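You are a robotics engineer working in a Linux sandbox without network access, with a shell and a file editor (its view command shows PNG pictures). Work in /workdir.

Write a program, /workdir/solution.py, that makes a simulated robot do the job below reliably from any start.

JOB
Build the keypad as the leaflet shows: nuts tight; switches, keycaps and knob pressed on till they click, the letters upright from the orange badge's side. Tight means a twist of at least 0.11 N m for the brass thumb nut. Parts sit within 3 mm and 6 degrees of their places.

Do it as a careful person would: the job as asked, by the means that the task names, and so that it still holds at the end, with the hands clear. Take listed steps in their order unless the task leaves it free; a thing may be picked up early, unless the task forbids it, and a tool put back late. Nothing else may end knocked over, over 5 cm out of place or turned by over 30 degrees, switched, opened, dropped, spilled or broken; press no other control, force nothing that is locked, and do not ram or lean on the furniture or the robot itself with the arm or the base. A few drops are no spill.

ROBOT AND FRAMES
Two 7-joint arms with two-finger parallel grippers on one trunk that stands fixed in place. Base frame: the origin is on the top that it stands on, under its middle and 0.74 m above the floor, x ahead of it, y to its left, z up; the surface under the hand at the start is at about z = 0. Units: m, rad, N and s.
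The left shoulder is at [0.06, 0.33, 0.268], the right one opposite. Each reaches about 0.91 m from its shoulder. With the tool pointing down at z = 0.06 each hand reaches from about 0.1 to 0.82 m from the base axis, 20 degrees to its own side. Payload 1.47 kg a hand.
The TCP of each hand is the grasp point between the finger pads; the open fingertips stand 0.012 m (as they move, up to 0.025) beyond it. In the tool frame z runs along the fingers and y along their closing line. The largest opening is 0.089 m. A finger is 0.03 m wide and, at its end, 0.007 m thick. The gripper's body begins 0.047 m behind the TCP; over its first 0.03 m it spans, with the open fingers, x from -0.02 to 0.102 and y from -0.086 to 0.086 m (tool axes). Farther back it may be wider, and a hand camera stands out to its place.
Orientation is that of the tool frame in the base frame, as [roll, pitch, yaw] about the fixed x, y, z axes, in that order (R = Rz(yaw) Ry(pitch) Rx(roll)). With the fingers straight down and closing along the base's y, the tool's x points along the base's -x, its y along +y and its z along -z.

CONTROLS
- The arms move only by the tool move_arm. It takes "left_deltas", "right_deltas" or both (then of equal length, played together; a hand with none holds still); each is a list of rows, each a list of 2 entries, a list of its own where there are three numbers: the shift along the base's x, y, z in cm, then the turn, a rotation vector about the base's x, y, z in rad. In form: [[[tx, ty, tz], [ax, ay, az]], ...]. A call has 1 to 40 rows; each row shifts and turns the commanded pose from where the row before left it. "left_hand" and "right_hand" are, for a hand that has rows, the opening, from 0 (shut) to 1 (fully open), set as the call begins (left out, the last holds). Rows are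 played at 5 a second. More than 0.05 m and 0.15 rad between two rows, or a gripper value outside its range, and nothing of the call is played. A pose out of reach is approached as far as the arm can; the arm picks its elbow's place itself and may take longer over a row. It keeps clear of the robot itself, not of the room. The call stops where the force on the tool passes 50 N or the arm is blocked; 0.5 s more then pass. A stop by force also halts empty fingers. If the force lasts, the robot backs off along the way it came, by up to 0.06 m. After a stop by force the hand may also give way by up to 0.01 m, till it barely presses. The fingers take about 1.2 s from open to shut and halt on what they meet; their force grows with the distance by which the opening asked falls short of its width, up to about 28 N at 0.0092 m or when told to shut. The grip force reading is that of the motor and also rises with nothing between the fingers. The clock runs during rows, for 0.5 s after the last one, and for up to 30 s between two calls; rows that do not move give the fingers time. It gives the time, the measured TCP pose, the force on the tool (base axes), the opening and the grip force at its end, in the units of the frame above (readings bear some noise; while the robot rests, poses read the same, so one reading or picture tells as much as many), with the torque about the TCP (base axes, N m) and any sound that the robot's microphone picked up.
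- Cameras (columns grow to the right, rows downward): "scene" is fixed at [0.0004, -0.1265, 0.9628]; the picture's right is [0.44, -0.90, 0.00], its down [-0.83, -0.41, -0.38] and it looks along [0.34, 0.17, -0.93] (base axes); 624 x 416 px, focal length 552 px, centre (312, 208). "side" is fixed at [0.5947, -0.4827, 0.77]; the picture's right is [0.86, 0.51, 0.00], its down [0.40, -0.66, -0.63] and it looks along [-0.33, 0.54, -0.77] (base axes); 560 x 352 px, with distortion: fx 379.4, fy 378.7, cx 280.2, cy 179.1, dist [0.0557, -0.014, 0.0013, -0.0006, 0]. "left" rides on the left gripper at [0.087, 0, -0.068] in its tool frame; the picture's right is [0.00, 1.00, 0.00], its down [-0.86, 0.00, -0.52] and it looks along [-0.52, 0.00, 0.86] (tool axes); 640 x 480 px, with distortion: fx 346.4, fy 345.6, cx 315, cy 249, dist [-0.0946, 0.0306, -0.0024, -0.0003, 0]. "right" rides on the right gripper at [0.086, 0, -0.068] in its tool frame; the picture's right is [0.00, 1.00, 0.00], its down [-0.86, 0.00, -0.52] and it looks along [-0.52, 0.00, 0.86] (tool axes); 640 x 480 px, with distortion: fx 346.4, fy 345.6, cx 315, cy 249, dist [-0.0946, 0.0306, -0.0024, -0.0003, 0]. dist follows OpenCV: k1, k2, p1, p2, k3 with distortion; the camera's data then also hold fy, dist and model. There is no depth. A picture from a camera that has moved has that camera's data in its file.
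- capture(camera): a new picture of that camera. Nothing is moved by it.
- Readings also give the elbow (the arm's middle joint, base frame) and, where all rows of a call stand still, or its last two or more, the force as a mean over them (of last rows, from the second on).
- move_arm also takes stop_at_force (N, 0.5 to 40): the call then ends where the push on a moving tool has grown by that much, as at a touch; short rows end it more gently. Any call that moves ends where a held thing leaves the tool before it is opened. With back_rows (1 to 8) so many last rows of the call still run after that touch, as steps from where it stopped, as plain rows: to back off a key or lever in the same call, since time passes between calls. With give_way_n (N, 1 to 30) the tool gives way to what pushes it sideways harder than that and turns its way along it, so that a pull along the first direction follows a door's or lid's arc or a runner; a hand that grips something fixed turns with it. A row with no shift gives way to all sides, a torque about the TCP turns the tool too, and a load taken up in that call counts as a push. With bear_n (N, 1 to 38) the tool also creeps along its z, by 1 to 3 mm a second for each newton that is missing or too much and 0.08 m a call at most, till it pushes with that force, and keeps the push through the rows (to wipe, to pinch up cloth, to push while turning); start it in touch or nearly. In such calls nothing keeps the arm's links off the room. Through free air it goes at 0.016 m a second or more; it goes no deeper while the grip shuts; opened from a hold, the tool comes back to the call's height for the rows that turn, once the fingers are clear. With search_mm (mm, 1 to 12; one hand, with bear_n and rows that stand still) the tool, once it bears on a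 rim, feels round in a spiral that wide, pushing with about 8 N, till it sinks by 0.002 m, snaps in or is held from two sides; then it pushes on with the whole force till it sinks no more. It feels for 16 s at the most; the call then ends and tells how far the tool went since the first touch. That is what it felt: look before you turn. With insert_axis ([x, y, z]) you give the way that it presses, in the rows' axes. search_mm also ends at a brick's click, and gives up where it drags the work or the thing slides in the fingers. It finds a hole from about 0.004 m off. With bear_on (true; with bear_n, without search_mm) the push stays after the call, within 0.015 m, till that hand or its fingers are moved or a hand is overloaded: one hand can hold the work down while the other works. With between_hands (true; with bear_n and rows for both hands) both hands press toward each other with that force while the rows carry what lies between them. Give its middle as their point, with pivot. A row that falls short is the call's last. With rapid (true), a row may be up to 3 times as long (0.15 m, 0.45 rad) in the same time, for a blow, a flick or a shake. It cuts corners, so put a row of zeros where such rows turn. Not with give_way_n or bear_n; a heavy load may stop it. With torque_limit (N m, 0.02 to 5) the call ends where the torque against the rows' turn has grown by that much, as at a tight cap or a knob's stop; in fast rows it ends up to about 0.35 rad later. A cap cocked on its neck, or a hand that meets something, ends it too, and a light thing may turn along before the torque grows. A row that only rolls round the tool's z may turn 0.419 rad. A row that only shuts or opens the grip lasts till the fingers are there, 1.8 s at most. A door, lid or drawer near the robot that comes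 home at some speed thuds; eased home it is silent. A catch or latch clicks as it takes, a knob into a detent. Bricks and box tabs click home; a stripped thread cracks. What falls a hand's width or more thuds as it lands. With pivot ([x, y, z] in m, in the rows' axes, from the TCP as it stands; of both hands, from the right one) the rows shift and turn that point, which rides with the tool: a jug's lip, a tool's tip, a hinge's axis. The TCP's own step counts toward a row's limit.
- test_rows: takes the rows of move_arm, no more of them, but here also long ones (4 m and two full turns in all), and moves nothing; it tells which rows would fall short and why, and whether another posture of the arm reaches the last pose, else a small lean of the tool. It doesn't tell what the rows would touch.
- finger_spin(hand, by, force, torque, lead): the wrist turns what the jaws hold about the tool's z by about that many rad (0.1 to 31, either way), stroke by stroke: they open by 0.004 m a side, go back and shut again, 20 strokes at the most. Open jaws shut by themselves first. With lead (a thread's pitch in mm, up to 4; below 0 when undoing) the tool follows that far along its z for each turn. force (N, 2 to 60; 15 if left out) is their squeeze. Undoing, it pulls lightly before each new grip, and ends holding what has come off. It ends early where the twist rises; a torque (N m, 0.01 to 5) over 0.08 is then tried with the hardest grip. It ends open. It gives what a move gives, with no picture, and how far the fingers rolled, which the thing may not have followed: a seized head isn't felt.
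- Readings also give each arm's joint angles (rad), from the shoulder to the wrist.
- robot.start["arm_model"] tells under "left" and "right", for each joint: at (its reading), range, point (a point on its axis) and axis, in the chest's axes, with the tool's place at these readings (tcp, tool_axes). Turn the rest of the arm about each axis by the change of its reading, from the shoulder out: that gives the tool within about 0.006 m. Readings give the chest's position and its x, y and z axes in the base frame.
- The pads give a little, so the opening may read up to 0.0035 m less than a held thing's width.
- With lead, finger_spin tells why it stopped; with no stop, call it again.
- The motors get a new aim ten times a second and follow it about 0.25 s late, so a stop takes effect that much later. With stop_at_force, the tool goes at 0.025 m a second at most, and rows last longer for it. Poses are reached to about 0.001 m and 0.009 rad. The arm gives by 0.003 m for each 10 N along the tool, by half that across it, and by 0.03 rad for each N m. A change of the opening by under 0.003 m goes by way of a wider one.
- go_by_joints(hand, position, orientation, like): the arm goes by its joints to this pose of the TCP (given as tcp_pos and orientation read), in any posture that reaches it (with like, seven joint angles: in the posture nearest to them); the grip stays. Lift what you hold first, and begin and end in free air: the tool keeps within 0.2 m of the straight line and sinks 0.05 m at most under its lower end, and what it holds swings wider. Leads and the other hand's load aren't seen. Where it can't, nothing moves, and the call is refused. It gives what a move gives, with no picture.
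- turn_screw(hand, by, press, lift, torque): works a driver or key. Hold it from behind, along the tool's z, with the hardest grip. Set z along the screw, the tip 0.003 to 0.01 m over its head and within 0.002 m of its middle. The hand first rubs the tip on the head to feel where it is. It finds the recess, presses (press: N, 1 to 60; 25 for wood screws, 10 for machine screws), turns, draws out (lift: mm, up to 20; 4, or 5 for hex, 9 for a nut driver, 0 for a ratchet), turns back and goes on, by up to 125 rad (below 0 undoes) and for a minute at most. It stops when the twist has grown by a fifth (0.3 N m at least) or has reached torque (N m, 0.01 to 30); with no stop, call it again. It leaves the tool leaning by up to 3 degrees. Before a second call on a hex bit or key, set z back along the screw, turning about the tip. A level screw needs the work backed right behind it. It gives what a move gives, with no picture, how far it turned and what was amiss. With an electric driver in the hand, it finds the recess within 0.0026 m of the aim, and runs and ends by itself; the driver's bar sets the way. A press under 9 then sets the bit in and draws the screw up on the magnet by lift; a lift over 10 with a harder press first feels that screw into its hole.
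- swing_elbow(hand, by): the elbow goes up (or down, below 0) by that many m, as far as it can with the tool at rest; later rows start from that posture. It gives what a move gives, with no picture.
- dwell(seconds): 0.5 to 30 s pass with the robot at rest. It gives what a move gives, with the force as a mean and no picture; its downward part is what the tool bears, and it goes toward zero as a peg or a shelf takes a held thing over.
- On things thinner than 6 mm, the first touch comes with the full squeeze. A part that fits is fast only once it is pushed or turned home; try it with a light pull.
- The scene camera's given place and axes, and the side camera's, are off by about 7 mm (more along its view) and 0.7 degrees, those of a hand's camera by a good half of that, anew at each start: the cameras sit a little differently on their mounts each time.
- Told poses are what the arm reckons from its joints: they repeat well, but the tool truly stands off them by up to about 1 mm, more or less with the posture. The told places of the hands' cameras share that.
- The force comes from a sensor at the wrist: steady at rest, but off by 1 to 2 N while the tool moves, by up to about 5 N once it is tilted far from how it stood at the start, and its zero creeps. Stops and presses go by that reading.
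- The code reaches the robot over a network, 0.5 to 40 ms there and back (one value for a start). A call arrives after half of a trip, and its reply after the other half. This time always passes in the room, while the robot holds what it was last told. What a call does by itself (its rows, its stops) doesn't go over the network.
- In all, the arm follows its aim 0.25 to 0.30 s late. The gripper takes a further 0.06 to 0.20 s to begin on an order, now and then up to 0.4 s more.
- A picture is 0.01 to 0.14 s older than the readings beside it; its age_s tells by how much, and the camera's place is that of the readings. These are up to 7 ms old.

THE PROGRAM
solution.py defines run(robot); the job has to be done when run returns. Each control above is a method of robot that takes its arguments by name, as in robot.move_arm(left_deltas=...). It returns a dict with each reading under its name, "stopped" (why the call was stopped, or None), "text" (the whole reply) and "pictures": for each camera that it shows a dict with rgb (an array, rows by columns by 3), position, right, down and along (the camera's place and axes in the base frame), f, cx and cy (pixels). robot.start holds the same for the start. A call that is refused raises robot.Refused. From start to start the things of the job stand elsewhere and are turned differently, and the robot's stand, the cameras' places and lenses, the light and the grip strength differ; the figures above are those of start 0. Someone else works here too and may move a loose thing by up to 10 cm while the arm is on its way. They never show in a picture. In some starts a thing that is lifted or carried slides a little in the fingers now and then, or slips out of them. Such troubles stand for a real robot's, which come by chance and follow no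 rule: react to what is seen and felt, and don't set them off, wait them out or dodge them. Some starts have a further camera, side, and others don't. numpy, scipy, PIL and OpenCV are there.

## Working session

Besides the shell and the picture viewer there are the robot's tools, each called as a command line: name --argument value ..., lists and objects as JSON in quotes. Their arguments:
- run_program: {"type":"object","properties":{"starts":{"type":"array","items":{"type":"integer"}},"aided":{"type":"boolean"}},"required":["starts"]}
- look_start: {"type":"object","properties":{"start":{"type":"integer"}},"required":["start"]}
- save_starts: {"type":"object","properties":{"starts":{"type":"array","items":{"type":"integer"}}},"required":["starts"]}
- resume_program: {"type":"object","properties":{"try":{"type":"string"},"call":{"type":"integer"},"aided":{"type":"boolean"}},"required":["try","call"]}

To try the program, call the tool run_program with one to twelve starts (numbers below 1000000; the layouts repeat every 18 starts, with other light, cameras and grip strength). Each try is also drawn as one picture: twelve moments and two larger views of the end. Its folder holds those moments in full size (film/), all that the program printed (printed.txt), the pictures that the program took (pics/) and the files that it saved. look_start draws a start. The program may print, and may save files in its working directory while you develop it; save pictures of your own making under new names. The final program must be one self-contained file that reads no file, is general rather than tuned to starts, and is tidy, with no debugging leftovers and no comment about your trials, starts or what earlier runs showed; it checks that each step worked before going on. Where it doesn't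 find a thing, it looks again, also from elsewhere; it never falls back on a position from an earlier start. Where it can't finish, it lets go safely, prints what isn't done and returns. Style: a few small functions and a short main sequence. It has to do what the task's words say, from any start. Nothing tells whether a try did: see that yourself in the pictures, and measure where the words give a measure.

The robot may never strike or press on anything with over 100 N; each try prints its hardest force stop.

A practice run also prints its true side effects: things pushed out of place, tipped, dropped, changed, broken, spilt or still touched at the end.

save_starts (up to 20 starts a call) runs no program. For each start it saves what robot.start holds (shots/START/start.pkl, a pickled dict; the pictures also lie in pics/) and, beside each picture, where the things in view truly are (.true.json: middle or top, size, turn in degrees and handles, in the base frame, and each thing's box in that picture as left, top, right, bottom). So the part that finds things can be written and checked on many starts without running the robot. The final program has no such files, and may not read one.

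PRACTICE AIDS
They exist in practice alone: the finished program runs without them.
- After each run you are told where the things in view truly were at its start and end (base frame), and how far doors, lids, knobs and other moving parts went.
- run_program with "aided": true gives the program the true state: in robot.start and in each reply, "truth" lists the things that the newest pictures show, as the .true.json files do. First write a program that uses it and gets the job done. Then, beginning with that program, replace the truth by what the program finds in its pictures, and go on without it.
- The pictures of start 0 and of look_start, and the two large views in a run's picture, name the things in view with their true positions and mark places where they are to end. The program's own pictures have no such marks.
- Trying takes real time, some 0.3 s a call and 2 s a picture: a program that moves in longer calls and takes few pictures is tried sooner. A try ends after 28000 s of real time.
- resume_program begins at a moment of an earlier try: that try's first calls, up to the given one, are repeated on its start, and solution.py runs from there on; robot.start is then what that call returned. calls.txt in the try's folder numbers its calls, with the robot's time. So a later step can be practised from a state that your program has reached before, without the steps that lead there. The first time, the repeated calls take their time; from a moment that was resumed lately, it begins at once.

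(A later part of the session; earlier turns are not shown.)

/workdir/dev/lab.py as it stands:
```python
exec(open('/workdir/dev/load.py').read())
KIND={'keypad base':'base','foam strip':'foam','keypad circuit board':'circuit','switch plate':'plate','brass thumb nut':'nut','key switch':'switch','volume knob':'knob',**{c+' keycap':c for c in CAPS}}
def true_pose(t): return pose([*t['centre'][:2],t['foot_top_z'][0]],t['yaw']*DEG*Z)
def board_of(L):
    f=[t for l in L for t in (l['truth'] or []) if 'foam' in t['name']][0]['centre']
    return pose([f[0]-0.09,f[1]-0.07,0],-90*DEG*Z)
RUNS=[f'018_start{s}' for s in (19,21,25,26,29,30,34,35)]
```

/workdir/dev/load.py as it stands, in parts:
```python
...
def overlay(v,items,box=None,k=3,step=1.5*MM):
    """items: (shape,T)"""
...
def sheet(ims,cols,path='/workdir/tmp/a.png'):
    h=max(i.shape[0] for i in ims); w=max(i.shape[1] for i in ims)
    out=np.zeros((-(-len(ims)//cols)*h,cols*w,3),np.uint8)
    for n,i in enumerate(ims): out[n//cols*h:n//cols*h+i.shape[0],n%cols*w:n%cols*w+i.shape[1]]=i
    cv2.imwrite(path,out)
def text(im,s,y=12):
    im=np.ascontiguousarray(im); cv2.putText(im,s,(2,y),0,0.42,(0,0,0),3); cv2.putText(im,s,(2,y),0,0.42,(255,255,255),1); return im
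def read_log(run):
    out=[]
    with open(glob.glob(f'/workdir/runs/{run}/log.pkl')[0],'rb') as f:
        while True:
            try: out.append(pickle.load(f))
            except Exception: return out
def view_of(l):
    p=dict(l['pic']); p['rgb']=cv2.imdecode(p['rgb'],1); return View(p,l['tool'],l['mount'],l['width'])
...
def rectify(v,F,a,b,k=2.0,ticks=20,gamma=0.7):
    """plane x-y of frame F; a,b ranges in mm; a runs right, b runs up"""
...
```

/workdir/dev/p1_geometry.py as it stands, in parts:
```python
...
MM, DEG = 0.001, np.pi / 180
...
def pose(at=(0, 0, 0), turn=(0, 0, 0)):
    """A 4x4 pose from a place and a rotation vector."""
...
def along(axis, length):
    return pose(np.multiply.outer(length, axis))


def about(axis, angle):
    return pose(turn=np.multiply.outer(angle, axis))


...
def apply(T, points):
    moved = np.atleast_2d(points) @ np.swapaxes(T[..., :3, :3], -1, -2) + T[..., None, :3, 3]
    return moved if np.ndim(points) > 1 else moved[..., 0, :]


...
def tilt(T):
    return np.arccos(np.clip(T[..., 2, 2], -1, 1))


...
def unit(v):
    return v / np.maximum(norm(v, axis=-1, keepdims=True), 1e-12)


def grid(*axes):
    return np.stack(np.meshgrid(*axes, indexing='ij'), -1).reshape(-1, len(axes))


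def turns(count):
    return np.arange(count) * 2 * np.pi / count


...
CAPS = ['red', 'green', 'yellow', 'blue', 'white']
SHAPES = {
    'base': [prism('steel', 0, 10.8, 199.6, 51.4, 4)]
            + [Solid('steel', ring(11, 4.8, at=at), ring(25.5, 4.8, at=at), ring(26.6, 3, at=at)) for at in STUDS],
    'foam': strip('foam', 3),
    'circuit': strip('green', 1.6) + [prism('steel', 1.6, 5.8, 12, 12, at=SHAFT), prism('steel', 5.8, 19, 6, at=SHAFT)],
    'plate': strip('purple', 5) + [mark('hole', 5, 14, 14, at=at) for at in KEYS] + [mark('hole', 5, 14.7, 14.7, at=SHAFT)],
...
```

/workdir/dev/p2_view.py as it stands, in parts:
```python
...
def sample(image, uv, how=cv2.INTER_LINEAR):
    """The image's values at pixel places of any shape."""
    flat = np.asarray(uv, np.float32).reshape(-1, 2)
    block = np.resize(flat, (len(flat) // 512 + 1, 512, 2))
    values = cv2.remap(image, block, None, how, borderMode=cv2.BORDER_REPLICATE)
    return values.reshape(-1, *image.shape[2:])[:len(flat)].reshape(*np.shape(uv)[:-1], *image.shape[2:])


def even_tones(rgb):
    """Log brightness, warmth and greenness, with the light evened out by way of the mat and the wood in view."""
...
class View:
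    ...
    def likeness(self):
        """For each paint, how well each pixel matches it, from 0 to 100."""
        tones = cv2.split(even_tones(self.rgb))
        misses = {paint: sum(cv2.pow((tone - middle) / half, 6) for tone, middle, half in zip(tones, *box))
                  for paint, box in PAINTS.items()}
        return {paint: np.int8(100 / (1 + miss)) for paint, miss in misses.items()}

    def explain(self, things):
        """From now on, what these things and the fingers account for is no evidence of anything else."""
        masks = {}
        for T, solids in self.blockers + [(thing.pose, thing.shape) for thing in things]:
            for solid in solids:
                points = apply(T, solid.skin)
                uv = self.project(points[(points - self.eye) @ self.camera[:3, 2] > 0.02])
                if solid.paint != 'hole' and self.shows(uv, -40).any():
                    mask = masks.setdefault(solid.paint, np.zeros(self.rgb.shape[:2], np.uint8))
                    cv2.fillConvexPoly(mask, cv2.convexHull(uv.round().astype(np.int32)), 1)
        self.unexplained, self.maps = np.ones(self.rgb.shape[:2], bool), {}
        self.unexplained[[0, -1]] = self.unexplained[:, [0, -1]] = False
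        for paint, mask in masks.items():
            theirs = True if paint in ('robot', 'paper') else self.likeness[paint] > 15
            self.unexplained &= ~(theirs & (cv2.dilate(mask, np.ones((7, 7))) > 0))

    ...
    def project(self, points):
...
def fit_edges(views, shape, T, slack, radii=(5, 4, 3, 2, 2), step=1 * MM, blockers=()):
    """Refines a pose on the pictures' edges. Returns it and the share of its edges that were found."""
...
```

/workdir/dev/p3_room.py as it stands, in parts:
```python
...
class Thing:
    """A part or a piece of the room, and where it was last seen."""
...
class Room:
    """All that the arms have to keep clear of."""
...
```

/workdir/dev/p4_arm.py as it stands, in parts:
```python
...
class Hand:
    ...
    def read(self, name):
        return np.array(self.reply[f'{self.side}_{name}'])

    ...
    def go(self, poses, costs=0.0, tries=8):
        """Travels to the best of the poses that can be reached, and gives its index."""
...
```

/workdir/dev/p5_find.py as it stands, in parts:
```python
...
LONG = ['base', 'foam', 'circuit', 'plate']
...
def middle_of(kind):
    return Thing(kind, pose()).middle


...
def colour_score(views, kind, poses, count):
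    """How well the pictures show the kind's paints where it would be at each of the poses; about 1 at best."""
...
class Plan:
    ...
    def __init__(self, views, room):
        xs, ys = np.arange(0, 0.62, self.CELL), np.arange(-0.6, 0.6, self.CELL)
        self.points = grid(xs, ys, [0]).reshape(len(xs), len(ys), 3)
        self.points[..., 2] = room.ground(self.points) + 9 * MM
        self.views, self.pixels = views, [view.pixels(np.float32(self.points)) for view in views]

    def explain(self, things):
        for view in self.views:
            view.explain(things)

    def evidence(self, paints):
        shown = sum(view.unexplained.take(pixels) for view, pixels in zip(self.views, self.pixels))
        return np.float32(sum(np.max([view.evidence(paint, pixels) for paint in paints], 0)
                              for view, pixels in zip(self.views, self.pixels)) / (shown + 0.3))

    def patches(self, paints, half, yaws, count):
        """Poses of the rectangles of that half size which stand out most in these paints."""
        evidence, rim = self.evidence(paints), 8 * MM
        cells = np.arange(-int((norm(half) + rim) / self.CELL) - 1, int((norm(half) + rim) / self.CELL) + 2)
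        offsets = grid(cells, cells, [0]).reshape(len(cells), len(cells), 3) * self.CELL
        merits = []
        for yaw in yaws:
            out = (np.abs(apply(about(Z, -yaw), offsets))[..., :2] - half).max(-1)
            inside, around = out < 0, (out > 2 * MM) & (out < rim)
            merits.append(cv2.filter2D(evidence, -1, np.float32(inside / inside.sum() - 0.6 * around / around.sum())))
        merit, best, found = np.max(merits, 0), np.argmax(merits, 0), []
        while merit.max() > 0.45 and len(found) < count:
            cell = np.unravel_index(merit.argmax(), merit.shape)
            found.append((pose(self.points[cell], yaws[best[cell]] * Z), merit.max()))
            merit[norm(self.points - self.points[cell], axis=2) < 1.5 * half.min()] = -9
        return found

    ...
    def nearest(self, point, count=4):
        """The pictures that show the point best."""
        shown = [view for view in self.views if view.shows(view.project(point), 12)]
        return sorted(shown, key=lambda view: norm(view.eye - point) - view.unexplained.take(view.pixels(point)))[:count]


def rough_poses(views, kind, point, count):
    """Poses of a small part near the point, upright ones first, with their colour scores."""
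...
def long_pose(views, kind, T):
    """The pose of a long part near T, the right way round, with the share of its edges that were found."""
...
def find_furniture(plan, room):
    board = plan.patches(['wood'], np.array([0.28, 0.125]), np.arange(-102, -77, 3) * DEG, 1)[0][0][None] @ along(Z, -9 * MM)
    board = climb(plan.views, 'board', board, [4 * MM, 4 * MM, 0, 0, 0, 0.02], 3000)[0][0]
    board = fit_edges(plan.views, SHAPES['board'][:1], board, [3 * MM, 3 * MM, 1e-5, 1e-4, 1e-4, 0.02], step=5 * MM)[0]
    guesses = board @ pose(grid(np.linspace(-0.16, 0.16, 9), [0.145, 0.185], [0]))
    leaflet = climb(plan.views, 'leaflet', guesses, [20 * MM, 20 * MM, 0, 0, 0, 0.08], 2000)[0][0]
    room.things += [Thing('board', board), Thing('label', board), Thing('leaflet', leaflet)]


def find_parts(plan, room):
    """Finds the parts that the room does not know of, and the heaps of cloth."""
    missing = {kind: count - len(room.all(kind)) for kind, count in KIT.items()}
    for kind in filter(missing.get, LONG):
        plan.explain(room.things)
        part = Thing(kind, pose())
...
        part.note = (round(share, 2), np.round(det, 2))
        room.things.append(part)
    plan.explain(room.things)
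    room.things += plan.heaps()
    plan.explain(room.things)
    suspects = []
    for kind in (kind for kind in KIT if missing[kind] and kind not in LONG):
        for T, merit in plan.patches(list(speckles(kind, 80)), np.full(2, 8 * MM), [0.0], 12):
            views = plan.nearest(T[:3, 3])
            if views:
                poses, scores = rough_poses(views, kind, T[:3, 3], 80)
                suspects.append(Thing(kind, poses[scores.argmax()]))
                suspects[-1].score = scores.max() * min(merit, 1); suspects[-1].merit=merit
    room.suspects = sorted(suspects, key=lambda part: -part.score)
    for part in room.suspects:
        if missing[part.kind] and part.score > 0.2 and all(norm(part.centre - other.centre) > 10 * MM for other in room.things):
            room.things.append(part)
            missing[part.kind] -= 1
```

```bash
cd /workdir; python3 - <<'E'
s=open('dev/p2_view.py').read()
s=s.replace('''        return {paint: np.int8(100 / (1 + miss))''','''        misses['brass'] = np.where(self.rgb[..., 0] > 242, np.minimum(misses['brass'], 0.6), misses['brass'])  # glare
        return {paint: np.int8(100 / (1 + miss))''')
open('dev/p2_view.py','w').write(s)
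s=open('dev/p5_find.py').read()
s=s.replace('''view.pixels(np.float32(self.points)) for view in views]
''','''view.pixels(np.float32(self.points)) for view in views]
        self.weights = [np.float32(unit(view.eye - self.points)[..., 2] ** 6) for view in views]
''')
s=s.replace('''        shown = sum(view.unexplained.take(pixels) for view, pixels in zip(self.views, self.pixels))
        return np.float32(sum(np.max([view.evidence(paint, pixels) for paint in paints], 0)
                              for view, pixels in zip(self.views, self.pixels)) / (shown + 0.3))
''','''        total, shown = 0, 0.03
        for view, pixels, weight in zip(self.views, self.pixels, self.weights):
            total += weight * np.max([view.evidence(paint, pixels) for paint in paints], 0)
            shown += weight * view.unexplained.take(pixels)
        return total / shown
''')
s=s.replace('''        part = Thing(kind, pose())
        T = plan.patches([part.shape[0].paint], part.half[:2], turns(72)[:36], 1)[0][0]
        part.pose, share, part.score, det = long_pose(plan.nearest(T[:3, 3]), kind, T @ along(Z, -5 * MM))
        part.note = (round(share, 2), np.round(det, 2))
        room.things.append(part)
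''','''        part = Thing(kind, pose())
        for T, merit in plan.patches([part.shape[0].paint], part.half[:2], turns(72)[:36], 1):
            part.merit=merit
            part.pose, share, part.score, det = long_pose(plan.nearest(T[:3, 3]), kind, T @ along(Z, -5 * MM))
        room.things.append(part)
''')
open('dev/p5_find.py','w').write(s)
E
python3 tmp/v4.py
```

```text
018_start19 t 6.4 40 5
 base 1.35/1.02 e1 t1/0; foam 1.37/0.92 e2 t6/0; circuit 1.20/0.84 e3 t6/0; plate 1.15/0.84 e0 t0/0; white 1.01/1.49 e3 t0/0; red 0.92/1.08 e2 t0/27; knob 0.74/1.16 [131.0, 16.0, 10.0]; switch 0.67/1.23 e1 t0/0; switch 0.66/1.11 e4 t0/0; green 0.65/0.92 e6 t0/0; switch 0.64/1.12 e3 t0/0; yellow 0.62/1.27 e3 t17/0; switch 0.61/1.19 e2 t90/99; nut 0.61/1.30 e3 t98/0; blue 0.53/0.78 e3 t0/0; switch 0.49/0.72 e1 t0/0; nut 0.41/0.70 e623 t0/0;
   next [('switch', 0.57, 1.13, 6), ('switch', 0.53, 1.42, 4), ('white', 0.39, 1.08, 3), ('knob', 0.37, 1.41, 6), ('knob', 0.35, 1.21, 2), ('switch', 0.34, 0.55, 6), ('white', 0.31, 1.06, 4)]
018_start21 t 6.1 41 4
 base 1.38/0.96 e6 t1/0; foam 1.17/0.91 e8 t27/0; circuit 0.96/0.81 e1 t0/0; plate 1.16/0.78 e1 t0/0; white 0.83/1.39 e2 t0/0; yellow 0.82/0.90 e424 t0/0; green 0.81/1.07 e1 t55/0; blue 0.71/0.96 e1 t0/0; switch 0.70/1.16 e3 t0/0; nut 0.65/1.25 e1 t0/0; switch 0.64/1.06 e2 t14/0; nut 0.64/1.30 e1 t96/0; red 0.64/0.78 e5 t0/0; switch 0.63/0.91 e2 t0/0; knob 0.59/0.96 [481.0, -361.0, 8.0]; switch 0.54/0.75 e1 t0/0;
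   next [('yellow', 0.79, 0.9, 66), ('switch', 0.61, 1.3, 1), ('switch', 0.58, 0.93, 4), ('knob', 0.4, 1.29, 2), ('yellow', 0.35, 0.46, 66), ('white', 0.35, 0.71, 3), ('white', 0.29, 0.89, 3)]
018_start25 t 6.2 45 5
 base 1.33/0.96 e1 t2/0; foam 1.18/0.95 e2 t0/0; circuit 1.45/0.76 e409 t31/0; plate 1.18/0.81 e2 t0/0; blue 1.00/1.16 e3 t0/0; yellow 0.85/0.99 e1 t0/0; red 0.84/0.92 e1 t0/0; white 0.80/0.86 e1 t26/0; switch 0.75/1.36 e1 t118/127; green 0.72/0.92 e4 t0/0; nut 0.71/1.33 e1 t99/0; nut 0.69/1.30 e1 t103/0; switch 0.68/1.28 e2 t0/0; switch 0.67/1.11 e3 t0/0; knob 0.66/0.93 [203.0, -310.0, 16.0]; switch 0.65/1.24 e3 t0/0; switch 0.55/0.75 e1 t0/0;
   next [('switch', 0.5, 0.94, 8), ('switch', 0.49, 0.86, 4), ('knob', 0.44, 0.87, 10), ('knob', 0.43, 1.37, 1), ('switch', 0.34, 0.62, 4), ('green', 0.31, 0.68, 31), ('white', 0.31, 1.14, 4)]
018_start26 t 7.1 46 4
 base 1.44/0.93 e0 t3/0; foam 1.38/0.94 e0 t0/0; circuit 1.22/0.84 e2 t4/0; plate 1.33/0.79 e0 t0/0; green 0.87/0.88 e2 t0/0; white 0.77/1.32 e3 t0/0; nut 0.72/0.76 e1 t0/0; knob 0.68/0.90 [299.0, -215.0, 16.0]; switch 0.68/1.11 e4 t0/0; switch 0.65/1.12 e1 t111/99; red 0.64/0.83 e3 t52/0; switch 0.64/0.93 e3 t0/12; yellow 0.62/1.15 e3 t86/0; nut 0.61/0.66 e4 t170/0; blue 0.58/0.83 e1 t0/0; switch 0.45/1.08 e4 t0/0; switch 0.44/0.69 e3 t0/0;
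   next [('switch', 0.58, 1.26, 2), ('switch', 0.54, 0.88, 7), ('knob', 0.53, 1.13, 1), ('white', 0.46, 0.75, 10), ('red', 0.44, 0.8, 133), ('knob', 0.34, 1.27, 1), ('knob', 0.34, 0.81, 5)]
018_start29 t 6.7 39 4
 base 1.33/0.87 e2 t2/0; foam 1.40/0.90 e3 t10/0; circuit 1.33/0.87 e1 t15/14; plate 1.22/0.81 e1 t0/0; red 0.90/1.19 e2 t0/0; green 0.88/1.19 e3 t0/0; knob 0.85/0.96 [191.0, -210.0, 12.0]; white 0.81/1.30 e3 t0/0; blue 0.78/0.92 e2 t0/0; nut 0.75/0.78 e1 t0/0; switch 0.73/1.25 e3 t103/99; yellow 0.71/0.74 e2 t0/0; nut 0.66/1.22 e2 t0/0; switch 0.65/1.09 e2 t0/0; switch 0.52/0.79 e2 t0/0; switch 0.49/0.72 e4 t0/0;
   next [('switch', 0.7, 0.95, 4), ('switch', 0.59, 1.24, 3), ('switch', 0.41, 0.57, 4), ('knob', 0.4, 1.26, 4), ('knob', 0.37, 1.25, 2), ('white', 0.3, 0.6, 5), ('white', 0.26, 0.53, 5)]
018_start30 t 6.4 47 4
 base 1.43/0.93 e2 t3/0; foam 1.38/0.97 e2 t5/0; circuit 1.29/1.15 e1 t7/7; plate 1.34/0.82 e1 t0/0; green 0.87/1.14 e4 t0/0; white 0.80/1.39 e4 t22/0; switch 0.78/1.28 e4 t113/127; nut 0.77/0.89 e1 t0/0; yellow 0.76/0.82 e2 t0/0; red 0.71/0.81 e3 t0/0; nut 0.71/1.05 e4 t0/0; switch 0.63/1.06 e2 t1/0; switch 0.58/1.06 e4 t3/0; knob 0.56/0.80 [200.0, -100.0, 21.0]; switch 0.51/0.72 e1 t0/0; switch 0.50/0.69 e3 t0/0; blue 0.42/0.88 e2 t0/0;
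   next [('switch', 0.6, 1.33, 1), ('switch', 0.49, 0.79, 5), ('knob', 0.49, 1.28, 2), ('white', 0.48, 0.76, 3), ('red', 0.4, 0.7, 132), ('knob', 0.36, 1.33, 3), ('switch', 0.34, 0.54, 6)]
018_start34 t 7.0 32 4
 base 1.41/0.97 e4 t13/0; foam 1.19/0.92 e2 t0/0; circuit 1.10/0.83 e4 t9/0; plate 1.19/0.84 e3 t0/0; yellow 0.89/1.15 e4 t0/0; green 0.87/1.02 e2 t0/0; blue 0.84/1.08 e2 t0/0; red 0.83/1.22 e3 t0/0; knob 0.82/1.27 [182.0, 24.0, 9.0]; white 0.78/0.90 e1 t0/0; nut 0.70/1.24 e2 t170/0; switch 0.69/1.28 e2 t99/99; switch 0.66/1.10 e0 t0/0; nut 0.60/1.28 e1 t97/0; switch 0.56/0.73 e1 t0/0; switch 0.55/0.77 e3 t0/0; switch 0.55/0.76 e2 t0/0;
   next [('switch', 0.81, 1.23, 1), ('switch', 0.49, 0.9, 5), ('knob', 0.44, 0.89, 7), ('knob', 0.36, 1.29, 1), ('white', 0.3, 0.54, 3), ('white', 0.29, 0.53, 4), ('white', 0.25, 0.5, 3)]
018_start35 t 7.7 44 4
 base 1.44/0.92 e0 t3/0; foam 1.36/0.95 e1 t4/0; circuit 1.32/0.86 e1 t24/25; plate 1.33/0.83 e0 t0/0; white 1.06/1.39 e4 t0/180; blue 0.95/1.00 e1 t14/30; red 0.92/1.23 e1 t0/0; nut 0.78/1.09 e1 t0/0; knob 0.76/1.36 e2 t0/0; switch 0.66/1.08 e1 t0/0; nut 0.65/1.31 e1 t108/0; switch 0.64/1.06 e2 t0/0; green 0.63/0.88 e1 t50/0; yellow 0.59/1.21 e1 t53/0; switch 0.57/0.79 e1 t0/0; switch 0.53/0.76 e1 t0/0; switch 0.21/0.64 e407 t0/0;
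   next [('switch', 0.66, 1.34, 6), ('switch', 0.58, 1.32, 3), ('yellow', 0.58, 0.87, 92), ('white', 0.54, 1.4, 3), ('yellow', 0.44, 0.67, 92), ('nut', 0.41, 0.61, 94), ('white', 0.37, 0.96, 4)]
```

```bash
cd /workdir; sed -i "s/if solid.paint != 'hole' and self.shows(uv, -40).any():/if solid.paint not in ('hole', 'wood') and self.shows(uv, -40).any():/" dev/p2_view.py; sed -i 's/merit.max() > 0.45/merit.max() > 0.55/; s/scores.max() \* min(merit, 1)/scores.max() * merit/' dev/p5_find.py; python3 tmp/v4.py; python3 - <<'E'
exec(open('/workdir/dev/lab.py').read())
L=read_log('018_start35'); S=[l for l in L if l['tag']=='survey']
sheet([cv2.resize(cv2.imdecode(l['pic']['rgb'],1)[:,:,::-1],None,fx=0.75,fy=0.75,interpolation=cv2.INTER_AREA) for l in S[4:]],4)
E
```

```text
018_start19 t 8.0 40 5
 base 1.34/1.45 e1 t1/0; foam 1.36/1.44 e1 t0/0; circuit 1.20/1.32 e3 t6/0; plate 1.16/1.21 e0 t0/0; white 1.50/1.49 e3 t0/0; red 1.06/1.18 e1 t0/27; green 0.95/1.40 e3 t0/0; knob 0.85/1.16 [131.0, 16.0, 10.0]; switch 0.83/1.23 e1 t0/0; nut 0.79/1.30 e3 t98/0; yellow 0.79/1.27 e3 t17/0; blue 0.78/1.17 e2 t0/0; switch 0.78/1.25 e1 t0/0; switch 0.74/1.11 e4 t0/0; switch 0.73/1.19 e2 t90/99; switch 0.71/1.12 e3 t0/0; nut 0.52/0.92 e1 t0/0;
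   next [('switch', 0.75, 1.42, 4), ('switch', 0.64, 1.13, 6), ('knob', 0.52, 1.41, 6), ('white', 0.43, 1.08, 3), ('knob', 0.42, 1.21, 2), ('nut', 0.41, 0.7, 95), ('switch', 0.34, 0.55, 6)]
018_start21 t 6.8 33 4
 base 1.36/1.51 e6 t1/0; foam 1.14/1.36 e2 t3/0; circuit 0.96/1.28 e2 t4/0; plate 1.17/1.18 e1 t0/0; white 1.15/1.39 e2 t0/0; yellow 1.06/1.26 e1 t0/0; green 1.02/1.27 e2 t0/0; red 1.01/1.22 e1 t0/0; blue 0.86/1.22 e1 t0/0; nut 0.84/1.30 e1 t96/0; switch 0.83/1.20 e1 t0/0; nut 0.82/1.25 e1 t0/0; switch 0.81/1.16 e3 t0/0; switch 0.80/1.18 e1 t0/0; switch 0.68/1.06 e2 t14/0; knob 0.59/0.96 [481.0, -361.0, 8.0];
   next [('yellow', 0.82, 0.9, 68), ('switch', 0.79, 1.3, 1), ('yellow', 0.6, 0.67, 69), ('switch', 0.58, 0.93, 4), ('knob', 0.52, 1.29, 2), ('white', 0.36, 1.0, 6), ('white', 0.29, 0.89, 3)]
018_start25 t 6.9 36 4
 base 1.30/1.51 e1 t2/0; foam 1.17/1.37 e2 t0/0; circuit 0.80/1.13 e1 t2/0; plate 1.20/1.20 e0 t0/0; white 1.23/1.41 e1 t23/0; red 1.18/1.29 e2 t0/0; blue 1.16/1.16 e3 t0/0; green 1.13/1.39 e2 t0/0; yellow 1.03/1.24 e1 t0/0; switch 1.03/1.36 e1 t118/127; nut 0.94/1.33 e1 t99/0; nut 0.90/1.30 e1 t103/0; switch 0.87/1.28 e2 t0/0; switch 0.83/1.21 e1 t0/0; knob 0.81/1.09 [202.0, -309.0, 16.0]; switch 0.80/1.24 e3 t0/0; switch 0.74/1.11 e3 t0/0;
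   next [('switch', 0.75, 1.38, 2), ('knob', 0.59, 1.37, 1), ('switch', 0.56, 1.09, 6), ('knob', 0.41, 1.41, 1), ('switch', 0.36, 0.69, 6), ('white', 0.35, 1.14, 4), ('white', 0.31, 1.01, 5)]
018_start26 t 6.7 41 4
 base 1.45/1.50 e0 t1/0; foam 1.38/1.49 e0 t0/0; circuit 1.22/1.38 e2 t4/0; plate 1.33/1.22 e0 t0/0; nut 1.18/1.26 e2 t0/0; nut 1.05/1.15 e1 t0/0; red 1.05/1.33 e2 t30/0; knob 1.03/1.45 [300.0, -215.0, 17.0]; white 1.02/1.32 e3 t0/0; green 0.90/0.95 e2 t0/0; blue 0.84/1.26 e1 t28/0; switch 0.75/1.12 e2 t102/99; switch 0.75/1.11 e4 t0/0; switch 0.73/1.18 e2 t0/0; yellow 0.71/1.15 e3 t86/0; switch 0.68/0.94 e3 t0/12; switch 0.48/1.08 e4 t0/0;
   next [('switch', 0.85, 1.42, 6), ('switch', 0.73, 1.26, 2), ('white', 0.71, 1.3, 1), ('knob', 0.59, 1.13, 2), ('red', 0.44, 0.8, 133), ('knob', 0.44, 1.27, 1), ('nut', 0.32, 0.65, 94)]
018_start29 t 6.3 34 4
 base 1.31/1.40 e1 t8/0; foam 1.38/1.42 e1 t1/0; circuit 1.32/1.23 e1 t15/14; plate 1.16/1.20 e1 t0/0; nut 1.21/1.27 e1 t0/0; yellow 1.13/1.23 e1 t0/0; red 1.11/1.23 e1 t0/0; white 1.05/1.30 e3 t0/0; green 1.05/1.19 e3 t0/0; blue 0.95/1.14 e1 t0/0; switch 0.91/1.25 e3 t103/99; knob 0.82/1.04 [190.0, -210.0, 12.0]; switch 0.82/1.29 e2 t0/0; nut 0.80/1.22 e2 t0/0; switch 0.74/1.17 e2 t0/0; switch 0.71/1.09 e2 t0/0;
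   next [('switch', 0.75, 1.04, 4), ('switch', 0.74, 1.24, 3), ('knob', 0.51, 1.26, 4), ('knob', 0.47, 1.25, 2), ('switch', 0.46, 0.62, 6), ('white', 0.22, 1.1, 4), ('white', 0.19, 0.58, 39)]
018_start30 t 6.0 36 4
 base 1.45/1.49 e2 t3/0; foam 1.34/1.46 e2 t5/0; circuit 1.29/1.25 e1 t7/7; plate 1.34/1.22 e1 t0/0; yellow 1.23/1.35 e2 t0/0; red 1.18/1.32 e3 t0/0; white 1.12/1.39 e4 t22/0; nut 1.00/1.17 e3 t170/0; switch 1.00/1.28 e4 t113/127; green 1.00/1.14 e4 t0/0; knob 0.97/1.41 [200.0, -100.0, 19.0]; switch 0.81/1.22 e4 t0/0; switch 0.81/1.20 e2 t3/0; nut 0.75/1.05 e4 t0/0; switch 0.67/1.06 e2 t1/0; switch 0.62/1.06 e4 t3/0; blue 0.42/0.88 e2 t0/0;
   next [('switch', 0.83, 1.39, 8), ('switch', 0.79, 1.33, 1), ('knob', 0.63, 1.28, 2), ('white', 0.59, 1.27, 2), ('knob', 0.47, 1.33, 3), ('red', 0.4, 0.7, 132), ('white', 0.32, 0.72, 41)]
018_start34 t 6.2 32 4
 base 1.41/1.53 e2 t2/0; foam 1.17/1.42 e2 t0/0; circuit 1.09/1.32 e4 t8/0; plate 1.17/1.22 e1 t3/0; white 1.15/1.44 e2 t0/0; knob 1.04/1.27 [182.0, 24.0, 9.0]; yellow 1.02/1.15 e4 t0/0; red 1.02/1.22 e3 t0/0; green 0.99/1.16 e2 t0/0; switch 0.88/1.28 e2 t99/99; nut 0.87/1.24 e2 t170/0; blue 0.87/1.09 e1 t0/0; switch 0.85/1.25 e2 t0/0; switch 0.81/1.23 e1 t0/0; nut 0.77/1.28 e1 t97/0; switch 0.75/1.17 e1 t3/0; switch 0.72/1.10 e0 t0/0;
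   next [('switch', 0.99, 1.23, 1), ('switch', 0.77, 1.42, 3), ('knob', 0.46, 1.29, 1), ('knob', 0.46, 1.43, 2), ('white', 0.36, 1.04, 7), ('white', 0.27, 0.93, 6), ('white', 0.25, 1.01, 2)]
018_start35 t 6.2 39 4
 base 1.45/1.50 e0 t3/0; foam 1.37/1.49 e1 t4/0; circuit 1.30/1.33 e1 t22/25; plate 1.34/1.24 e0 t0/0; white 1.47/1.39 e4 t0/180; red 1.14/1.23 e1 t0/0; knob 1.03/1.36 e2 t0/0; blue 1.02/1.09 e1 t15/30; switch 0.97/1.35 e2 t0/0; green 0.91/1.35 e1 t26/0; switch 0.88/1.34 e3 t0/0; nut 0.86/1.31 e1 t108/0; nut 0.85/1.09 e1 t0/0; yellow 0.71/1.21 e1 t53/0; switch 0.71/1.08 e1 t0/0; switch 0.68/1.06 e2 t0/0; switch 0.21/0.64 e407 t0/0;
   next [('switch', 0.88, 1.34, 6), ('switch', 0.77, 1.32, 3), ('white', 0.75, 1.4, 3), ('yellow', 0.58, 0.87, 92), ('knob', 0.46, 1.31, 4), ('yellow', 0.44, 0.67, 92), ('nut', 0.41, 0.61, 94)]
```

View /workdir/tmp/a.png

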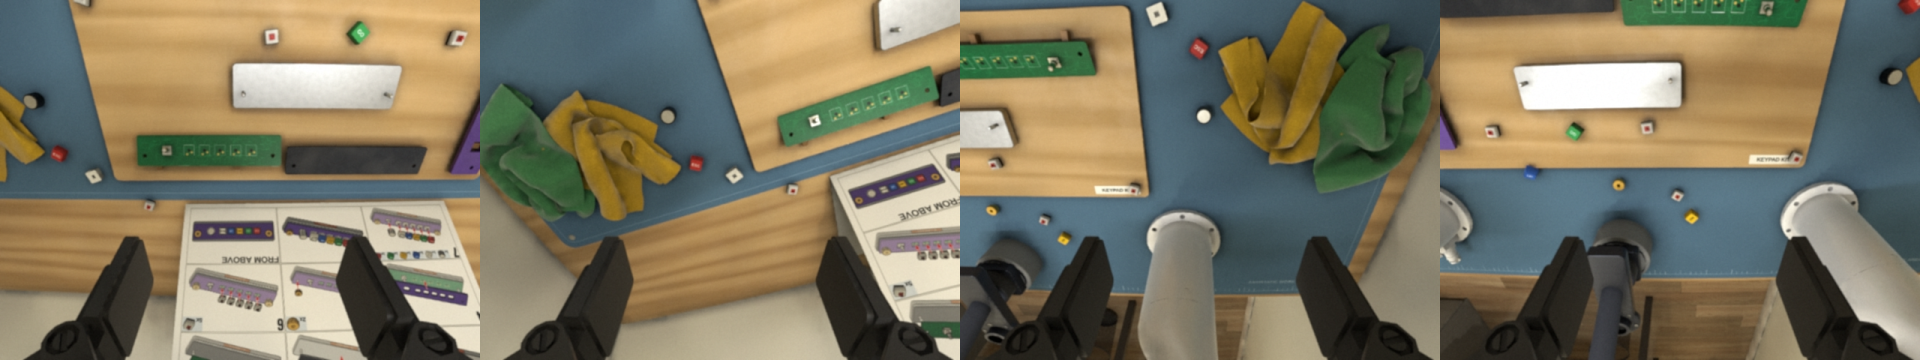

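```bash
cd /workdir; sed -i "/'label': \[mark/d" dev/p1_geometry.py; sed -i "s/ Thing('label', board),//; s/np.full(2, 8 \* MM), \[0.0\], 12)/np.full(2, 8 * MM), [0.0], 14)/" dev/p5_find.py; python3 tmp/v4.py 018_start35 018_start21 018_start25
cat >> dev/p5_find.py <<'E'


# Each keycap's legend, its width in mm, and whether it is paler (1) or darker (-1) than the cap.
LEGENDS = {'red': ('ESC', 11.6, 1), 'green': ('GO', 8.6, 1), 'yellow': ('ON', 8.2, -1), 'blue': ('UP', 7.8, 1),
           'white': ('RUN', 11.6, -1)}


@lru_cache(None)
def lettering(kind):
    """A picture of the keycap's legend, with 4 pixels to the mm."""
    word, width, ink = LEGENDS[kind]
    page = cv2.putText(np.zeros((160, 400), np.uint8), word, (20, 120), cv2.FONT_HERSHEY_SIMPLEX, 4, 255, 16)
    x, y, w, h = cv2.boundingRect(page)
    half = round(width * 2)
    letters = cv2.resize(np.float32(page[y:y + h, x:x + w]), (2 * half, 18), interpolation=cv2.INTER_AREA)
    return ink * cv2.GaussianBlur(np.pad(letters, ((5, 5), (25 - half, 25 - half))), (0, 0), 1.2)


def read_legend(views, kind, T):
    """The keycap's pose, turned so that its legend reads best, and how well it does."""
    face = (grid(14 - np.arange(-2, 30) - 0.5, np.arange(-2, 52) + 0.5 - 25, [48])[:, [1, 0, 2]] * MM / 4).reshape(32, 54, 3)
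    poses, matches = T @ about(Z, turns(4)), np.zeros(4)
    views = [view for view in views if unit(view.eye - T[:3, 3]) @ T[:3, 2] > 0.3]
    for k, turned in enumerate(poses):
        for view in views:
            patch = sample(view.rgb, view.project(apply(turned, face))).mean(2)
            matches[k] += cv2.matchTemplate(patch, lettering(kind), cv2.TM_CCOEFF_NORMED).max() / len(views)
    return poses[matches.argmax()], matches.max(), matches


def close_pose(views, kind, point, blockers=()):
    """The pose of a small part near the point and the share of its edges that were found."""
    found = []
    for k, (T, score) in enumerate(zip(*rough_poses(views, kind, point, 250))):
        slack = [2 * MM] * 3 + [0.2 if k else 0.004] * 2 + [0.2]
        T, share = fit_edges(views, SHAPES[kind], T, slack, (7, 5, 4, 3, 2, 2), 0.7 * MM, blockers)
        match = 0; m=None
        if kind in CAPS:
            T, match, m = read_legend(views, kind, T)
        colour = colour_score(views, kind, T[None], 250)[0]
        found.append((share + 0.5 * match + 0.3 * colour + 0.08 * (k == 0), T, share, colour, m))
    return sorted(found, key=lambda f: -f[0])
E
cat > tmp/v7.py <<'E'
exec(open('/workdir/dev/lab.py').read())
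import itertools
rng=np.random.default_rng(0); ims=[]
for r in sys.argv[2:] or RUNS:
    L=read_log(r); C=[l for l in L if isinstance(l['tag'],dict)]; print(r)
    for _,g in itertools.groupby(C,key=lambda l:str(l['tag'])):
        g=list(g); t=g[0]['tag']; kind=KIND.get(t['name'])
        if kind is None or kind in LONG or kind not in sys.argv[1]: continue
        now=[u for u in g[-1]['truth'] if u['name']==t['name'] and norm(np.subtract(u['centre'],t['centre']))<0.002]
        V=[view_of(l) for l in g]; t0=time.time()
        for v in V: v.explain([Room().trunk])
        F=close_pose(V,kind,np.array(t['centre'])+rng.normal(size=3)*0.002); m,T,share,col,leg=F[0]
        e=(apply(T,middle_of(kind))-t['centre'])*1e3; dy=(np.degrees(np.arctan2(T[1,0],T[0,0]))-t['yaw']+180)%360-180
        if kind=='switch': dy=(dy+45)%90-45
        alt=[f for f in F if f[1][:3,2]@T[:3,2]<0.95]
        print(f'  {kind:7} n{len(V)} {"" if now else "MOVED"} e{e.round(1)} tilt {tilt(T)/DEG:.0f}/{t["tilt"]} dy {dy if kind not in ("nut","knob") else 0:.0f} share {share:.2f} col {col:.2f}',leg.round(2) if leg is not None else '',f'alt -{m-alt[0][0]:.2f} t{tilt(alt[0][1])/DEG:.0f}' if alt else '',f'{time.time()-t0:.1f}s')
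        ims+=[text(overlay(v,[(SHAPES[kind],T)],box=45,k=2),r[-2:]) for v in V]
sheet(ims,10)
E
python3 tmp/v7.py red,green,yellow,blue,white
```

```text
018_start35 t 8.0 53 4
 base 1.45/1.50 e0 t3/0; foam 1.37/1.49 e1 t4/0; circuit 1.30/1.33 e1 t22/25; plate 1.34/1.24 e0 t0/0; white 1.47/1.39 e4 t0/180; red 1.14/1.23 e1 t0/0; knob 1.03/1.36 e2 t0/0; blue 1.02/1.09 e1 t15/30; switch 0.97/1.35 e2 t0/0; green 0.91/1.35 e1 t26/0; switch 0.88/1.34 e3 t0/0; nut 0.86/1.31 e1 t108/0; nut 0.85/1.09 e1 t0/0; yellow 0.71/1.21 e1 t53/0; switch 0.71/1.08 e1 t0/0; switch 0.68/1.06 e2 t0/0; switch 0.65/0.90 e2 t0/0;
   next [('switch', 0.88, 1.34, 6), ('white', 0.78, 1.08, 43), ('switch', 0.77, 1.32, 3), ('white', 0.75, 1.02, 27), ('white', 0.75, 1.4, 3), ('white', 0.74, 1.01, 43), ('white', 0.68, 0.94, 17)]
018_start21 t 8.6 46 4
 base 1.36/1.51 e6 t1/0; foam 1.14/1.36 e2 t3/0; circuit 0.96/1.28 e2 t4/0; plate 1.17/1.18 e1 t0/0; white 1.15/1.39 e2 t0/0; yellow 1.06/1.26 e1 t0/0; green 1.02/1.27 e2 t0/0; red 1.01/1.22 e1 t0/0; blue 0.86/1.22 e1 t0/0; nut 0.84/1.30 e1 t96/0; switch 0.83/1.20 e1 t0/0; nut 0.82/1.25 e1 t0/0; switch 0.81/1.16 e3 t0/0; switch 0.80/1.18 e1 t0/0; switch 0.75/1.08 e2 t0/0; switch 0.68/1.06 e2 t14/0; knob 0.59/0.96 [481.0, -361.0, 8.0];
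   next [('yellow', 0.82, 0.9, 68), ('switch', 0.79, 1.3, 1), ('white', 0.75, 0.92, 45), ('white', 0.61, 0.82, 28), ('yellow', 0.6, 0.67, 69), ('switch', 0.58, 0.93, 4), ('white', 0.58, 0.9, 6)]
018_start25 t 9.1 47 4
 base 1.30/1.51 e1 t2/0; foam 1.17/1.37 e2 t0/0; circuit 0.80/1.13 e1 t2/0; plate 1.20/1.20 e0 t0/0; white 1.23/1.41 e1 t23/0; red 1.18/1.29 e2 t0/0; blue 1.16/1.16 e3 t0/0; green 1.13/1.39 e2 t0/0; switch 1.03/1.36 e1 t118/127; yellow 1.03/1.23 e1 t33/0; nut 0.94/1.33 e1 t99/0; nut 0.90/1.30 e1 t103/0; switch 0.87/1.28 e2 t0/0; knob 0.86/1.02 [203.0, -309.0, 15.0]; switch 0.83/1.21 e1 t0/0; switch 0.80/1.24 e3 t0/0; switch 0.74/1.11 e3 t0/0;
   next [('white', 0.77, 1.0, 30), ('switch', 0.75, 1.38, 2), ('switch', 0.69, 1.03, 8), ('white', 0.64, 0.89, 30), ('switch', 0.59, 0.94, 7), ('knob', 0.59, 1.37, 1), ('white', 0.59, 0.86, 31)]
018_start19
  green   n2  e[-0.1  0.2 -0.2] tilt 0/0 dy 0 share 0.89 col 0.78 [0.93 0.3  0.88 0.31]  0.5s
  red     n2  e[ 0.2  0.8 -0.5] tilt 27/27 dy 0 share 0.80 col 0.99 [0.13 0.58 0.13 0.88] alt -0.75 t152 0.4s
  yellow  n2  e[ 0.7  0.3 -0.4] tilt 0/0 dy 2 share 0.87 col 0.85 [0.25 0.63 0.21 0.94]  0.4s
  blue    n2  e[ 0.6  0.5 -0.5] tilt 0/0 dy 0 share 0.90 col 0.74 [0.31 0.75 0.34 0.93] alt -0.95 t26 0.4s
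  white   n2  e[ 1.1  0.1 -0.6] tilt 0/0 dy 0 share 0.65 col 1.00 [-0.03  0.95 -0.03  0.77]  0.4s
018_start21
  red     n2  e[-0.2 -0.2 -0.9] tilt 0/0 dy 1 share 0.97 col 0.89 [0.58 0.13 0.9  0.16]  0.4s
  yellow  n2  e[-0.2 -0.2 -0.8] tilt 0/0 dy 0 share 0.85 col 0.98 [0.23 0.93 0.24 0.63] alt -0.76 t21 0.3s
  blue    n2  e[ 0.   0.  -1.1] tilt 0/0 dy 0 share 0.95 col 0.73 [0.93 0.3  0.73 0.34] alt -0.75 t20 0.3s
  white   n2  e[-0.1 -0.3 -0.4] tilt 0/0 dy -0 share 0.90 col 0.05 [ 0.93 -0.05  0.76 -0.04] alt -0.93 t72 0.3s
  green   n2  e[ 0.1  0.  -0.7] tilt 0/0 dy -0 share 0.87 col 0.81 [0.33 0.92 0.33 0.87] alt -0.71 t27 0.4s
018_start25
  green   n2  e[ 0.1  0.1 -0.4] tilt 0/0 dy -0 share 1.00 col 0.85 [0.94 0.31 0.88 0.31] alt -0.79 t29 0.4s
  yellow  n2  e[-0.   0.1 -0.2] tilt 0/0 dy -0 share 0.99 col 0.83 [0.93 0.22 0.62 0.23] alt -0.68 t32 0.4s
  white   n2 MOVED e[-26.4  12.6   1.4] tilt 85/0 dy 131 share 0.28 col -0.13 [0.13 0.14 0.13 0.1 ] alt -0.02 t67 0.7s
  red     n2  e[ 0.1  0.  -0.6] tilt 0/0 dy 0 share 0.90 col 0.98 [0.53 0.12 0.86 0.15]  0.4s
  blue    n2  e[-0.1  0.3 -0.5] tilt 0/0 dy -0 share 0.90 col 0.96 [0.26 0.68 0.28 0.89]  0.4s
018_start26
  red     n2  e[ 0.  -0.1 -0.3] tilt 0/0 dy 0 share 0.97 col 0.93 [0.87 0.13 0.54 0.1 ]  0.4s
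  white   n2  e[-0.3  0.3 -0.4] tilt 0/0 dy -0 share 0.87 col 1.02 [ 0.01  0.91 -0.03  0.72] alt -0.96 t27 0.5s
  blue    n2  e[ 0.   0.3 -0.6] tilt 0/0 dy 0 share 0.99 col 0.77 [0.93 0.28 0.72 0.32] alt -0.87 t35 0.7s
  yellow  n2  e[0.  0.2 0.1] tilt 0/0 dy 1 share 0.76 col 0.88 [0.23 0.92 0.28 0.63]  0.4s
  green   n2  e[ 0.2  0.3 -0.2] tilt 0/0 dy 0 share 0.90 col 0.92 [0.87 0.32 0.9  0.31]  0.4s
018_start29
  green   n2  e[-0.5 -0.4 -0.6] tilt 0/0 dy -0 share 0.92 col 1.02 [0.94 0.32 0.89 0.32]  0.4s
  white   n2  e[-0.4 -0.4 -0.5] tilt 0/0 dy -0 share 0.93 col 0.92 [-0.02  0.73 -0.01  0.93] alt -0.64 t20 0.4s
  yellow  n2  e[-0.1  0.1 -0.2] tilt 0/0 dy 0 share 0.84 col 0.95 [0.2  0.9  0.22 0.6 ] alt -0.71 t28 0.4s
  blue    n2  e[ 0.   0.2 -0.4] tilt 0/0 dy -1 share 0.84 col 0.79 [0.29 0.91 0.29 0.71] alt -0.82 t40 0.4s
  red     n2  e[-0.2 -0.1 -0.6] tilt 0/0 dy -1 share 0.91 col 0.90 [0.15 0.54 0.14 0.88] alt -0.71 t46 0.4s
018_start30
  white   n2  e[ 0.7 -1.2  1.2] tilt 0/0 dy -0 share 0.91 col 1.02 [ 0.76 -0.03  0.93 -0.04] alt -0.63 t22 0.4s
  green   n2  e[ 0.6 -1.4  1. ] tilt 0/0 dy -0 share 0.90 col 1.03 [0.32 0.9  0.33 0.94]  0.5s
  yellow  n2  e[ 0.5  0.2 -0.4] tilt 0/0 dy 1 share 0.90 col 0.98 [0.22 0.93 0.21 0.61]  0.6s
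  red     n2  e[ 0.4  0.1 -0.1] tilt 0/0 dy 0 share 0.96 col 0.93 [0.15 0.57 0.15 0.9 ] alt -0.87 t23 0.4s
  blue    n2  e[0.7 0.4 0.6] tilt 0/0 dy -0 share 0.87 col 0.70 [0.34 0.68 0.37 0.87] alt -0.83 t170 0.4s
018_start34
  blue    n2  e[-0.2 -0.1 -0.5] tilt 0/0 dy 0 share 0.85 col 0.89 [0.91 0.27 0.72 0.3 ] alt -0.77 t47 0.4s
  green   n2  e[-0.1 -0.3 -0.6] tilt 0/0 dy 1 share 0.92 col 0.88 [0.33 0.9  0.32 0.94]  0.4s
  white   n2  e[-0.3 -0.2 -0.6] tilt 0/0 dy -0 share 0.86 col 0.89 [ 0.76 -0.01  0.93 -0.04] alt -0.67 t30 0.4s
  red     n2  e[ 0.4 -0.1 -0.1] tilt 0/0 dy -0 share 0.81 col 0.76 [0.14 0.87 0.14 0.55]  0.4s
  yellow  n2  e[-0.2 -0.6 -0.7] tilt 0/0 dy 0 share 0.89 col 0.84 [0.93 0.18 0.61 0.22] alt -0.88 t27 0.4s
018_start35
  blue    n2  e[ 0.2  0.  -0.5] tilt 30/30 dy 0 share 0.84 col 0.95 [0.92 0.34 0.73 0.31] alt -0.68 t17 0.4s
  green   n2  e[ 0.1 -0.  -0. ] tilt 0/0 dy 0 share 0.94 col 0.81 [0.32 0.95 0.31 0.9 ] alt -0.86 t37 0.5s
  yellow  n2  e[ 0.2  0.3 -0.1] tilt 0/0 dy 0 share 0.91 col 0.84 [0.25 0.65 0.25 0.95] alt -0.80 t29 0.4s
  white   n2  e[0.  0.4 2.9] tilt 6/180 dy 179 share 0.67 col 1.01 [0.1  0.13 0.1  0.14] alt -0.12 t19 0.4s
  red     n2  e[-0.4 -0.8 -0.2] tilt 0/0 dy 0 share 0.82 col 0.94 [0.1  0.87 0.12 0.59]  0.4s
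```

```bash
cd /workdir; cat > tmp/v8.py <<'E'
exec(open('/workdir/dev/lab.py').read())
import itertools
ims=[]; acc={}; P=[]
for r in RUNS:
    L=read_log(r); C=[l for l in L if isinstance(l['tag'],dict)]
    for _,g in itertools.groupby(C,key=lambda l:str(l['tag'])):
        g=list(g); t=g[0]['tag']; kind=KIND.get(t['name'])
        if kind=='white' and r[-2:]=='21':
            for l in g:
                v=view_of(l); u=v.project(np.array(t['centre'])).astype(int); print(even_tones(v.rgb)[u[1]-12,u[0]],v.rgb[u[1]-12,u[0]]); ims.append(cv2.resize(v.rgb[:,:,::-1].astype(np.uint8),(320,240)))
        if kind!='green': continue
        V=[view_of(l) for l in g]
        for v in V: v.explain([Room().trunk])
        T=close_pose(V,kind,np.array(t['centre']))[0][1]
        for v in V:
            im=rectify(v,T@along(Z,0.012),(-7,7),(-5,5),k=20,ticks=0,gamma=1); ims.append(cv2.normalize(im,None,0,255,cv2.NORM_MINMAX))
        P.append((V,T))
ims.append(cv2.cvtColor(cv2.resize(np.uint8(lettering('green')),None,fx=5,fy=5,interpolation=2),cv2.COLOR_GRAY2BGR))
sheet(ims,5)
for V,T in P:
    for v in V: v.__dict__.pop('likeness'); v.maps={}
pickle.dump(P,open('/workdir/tmp/go.pkl','wb'))
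E
python3 tmp/v8.py
```

```text
[4.948 0.559 0.091] [94. 82. 61.]
[4.782 0.212 0.055] [75. 67. 55.]
```

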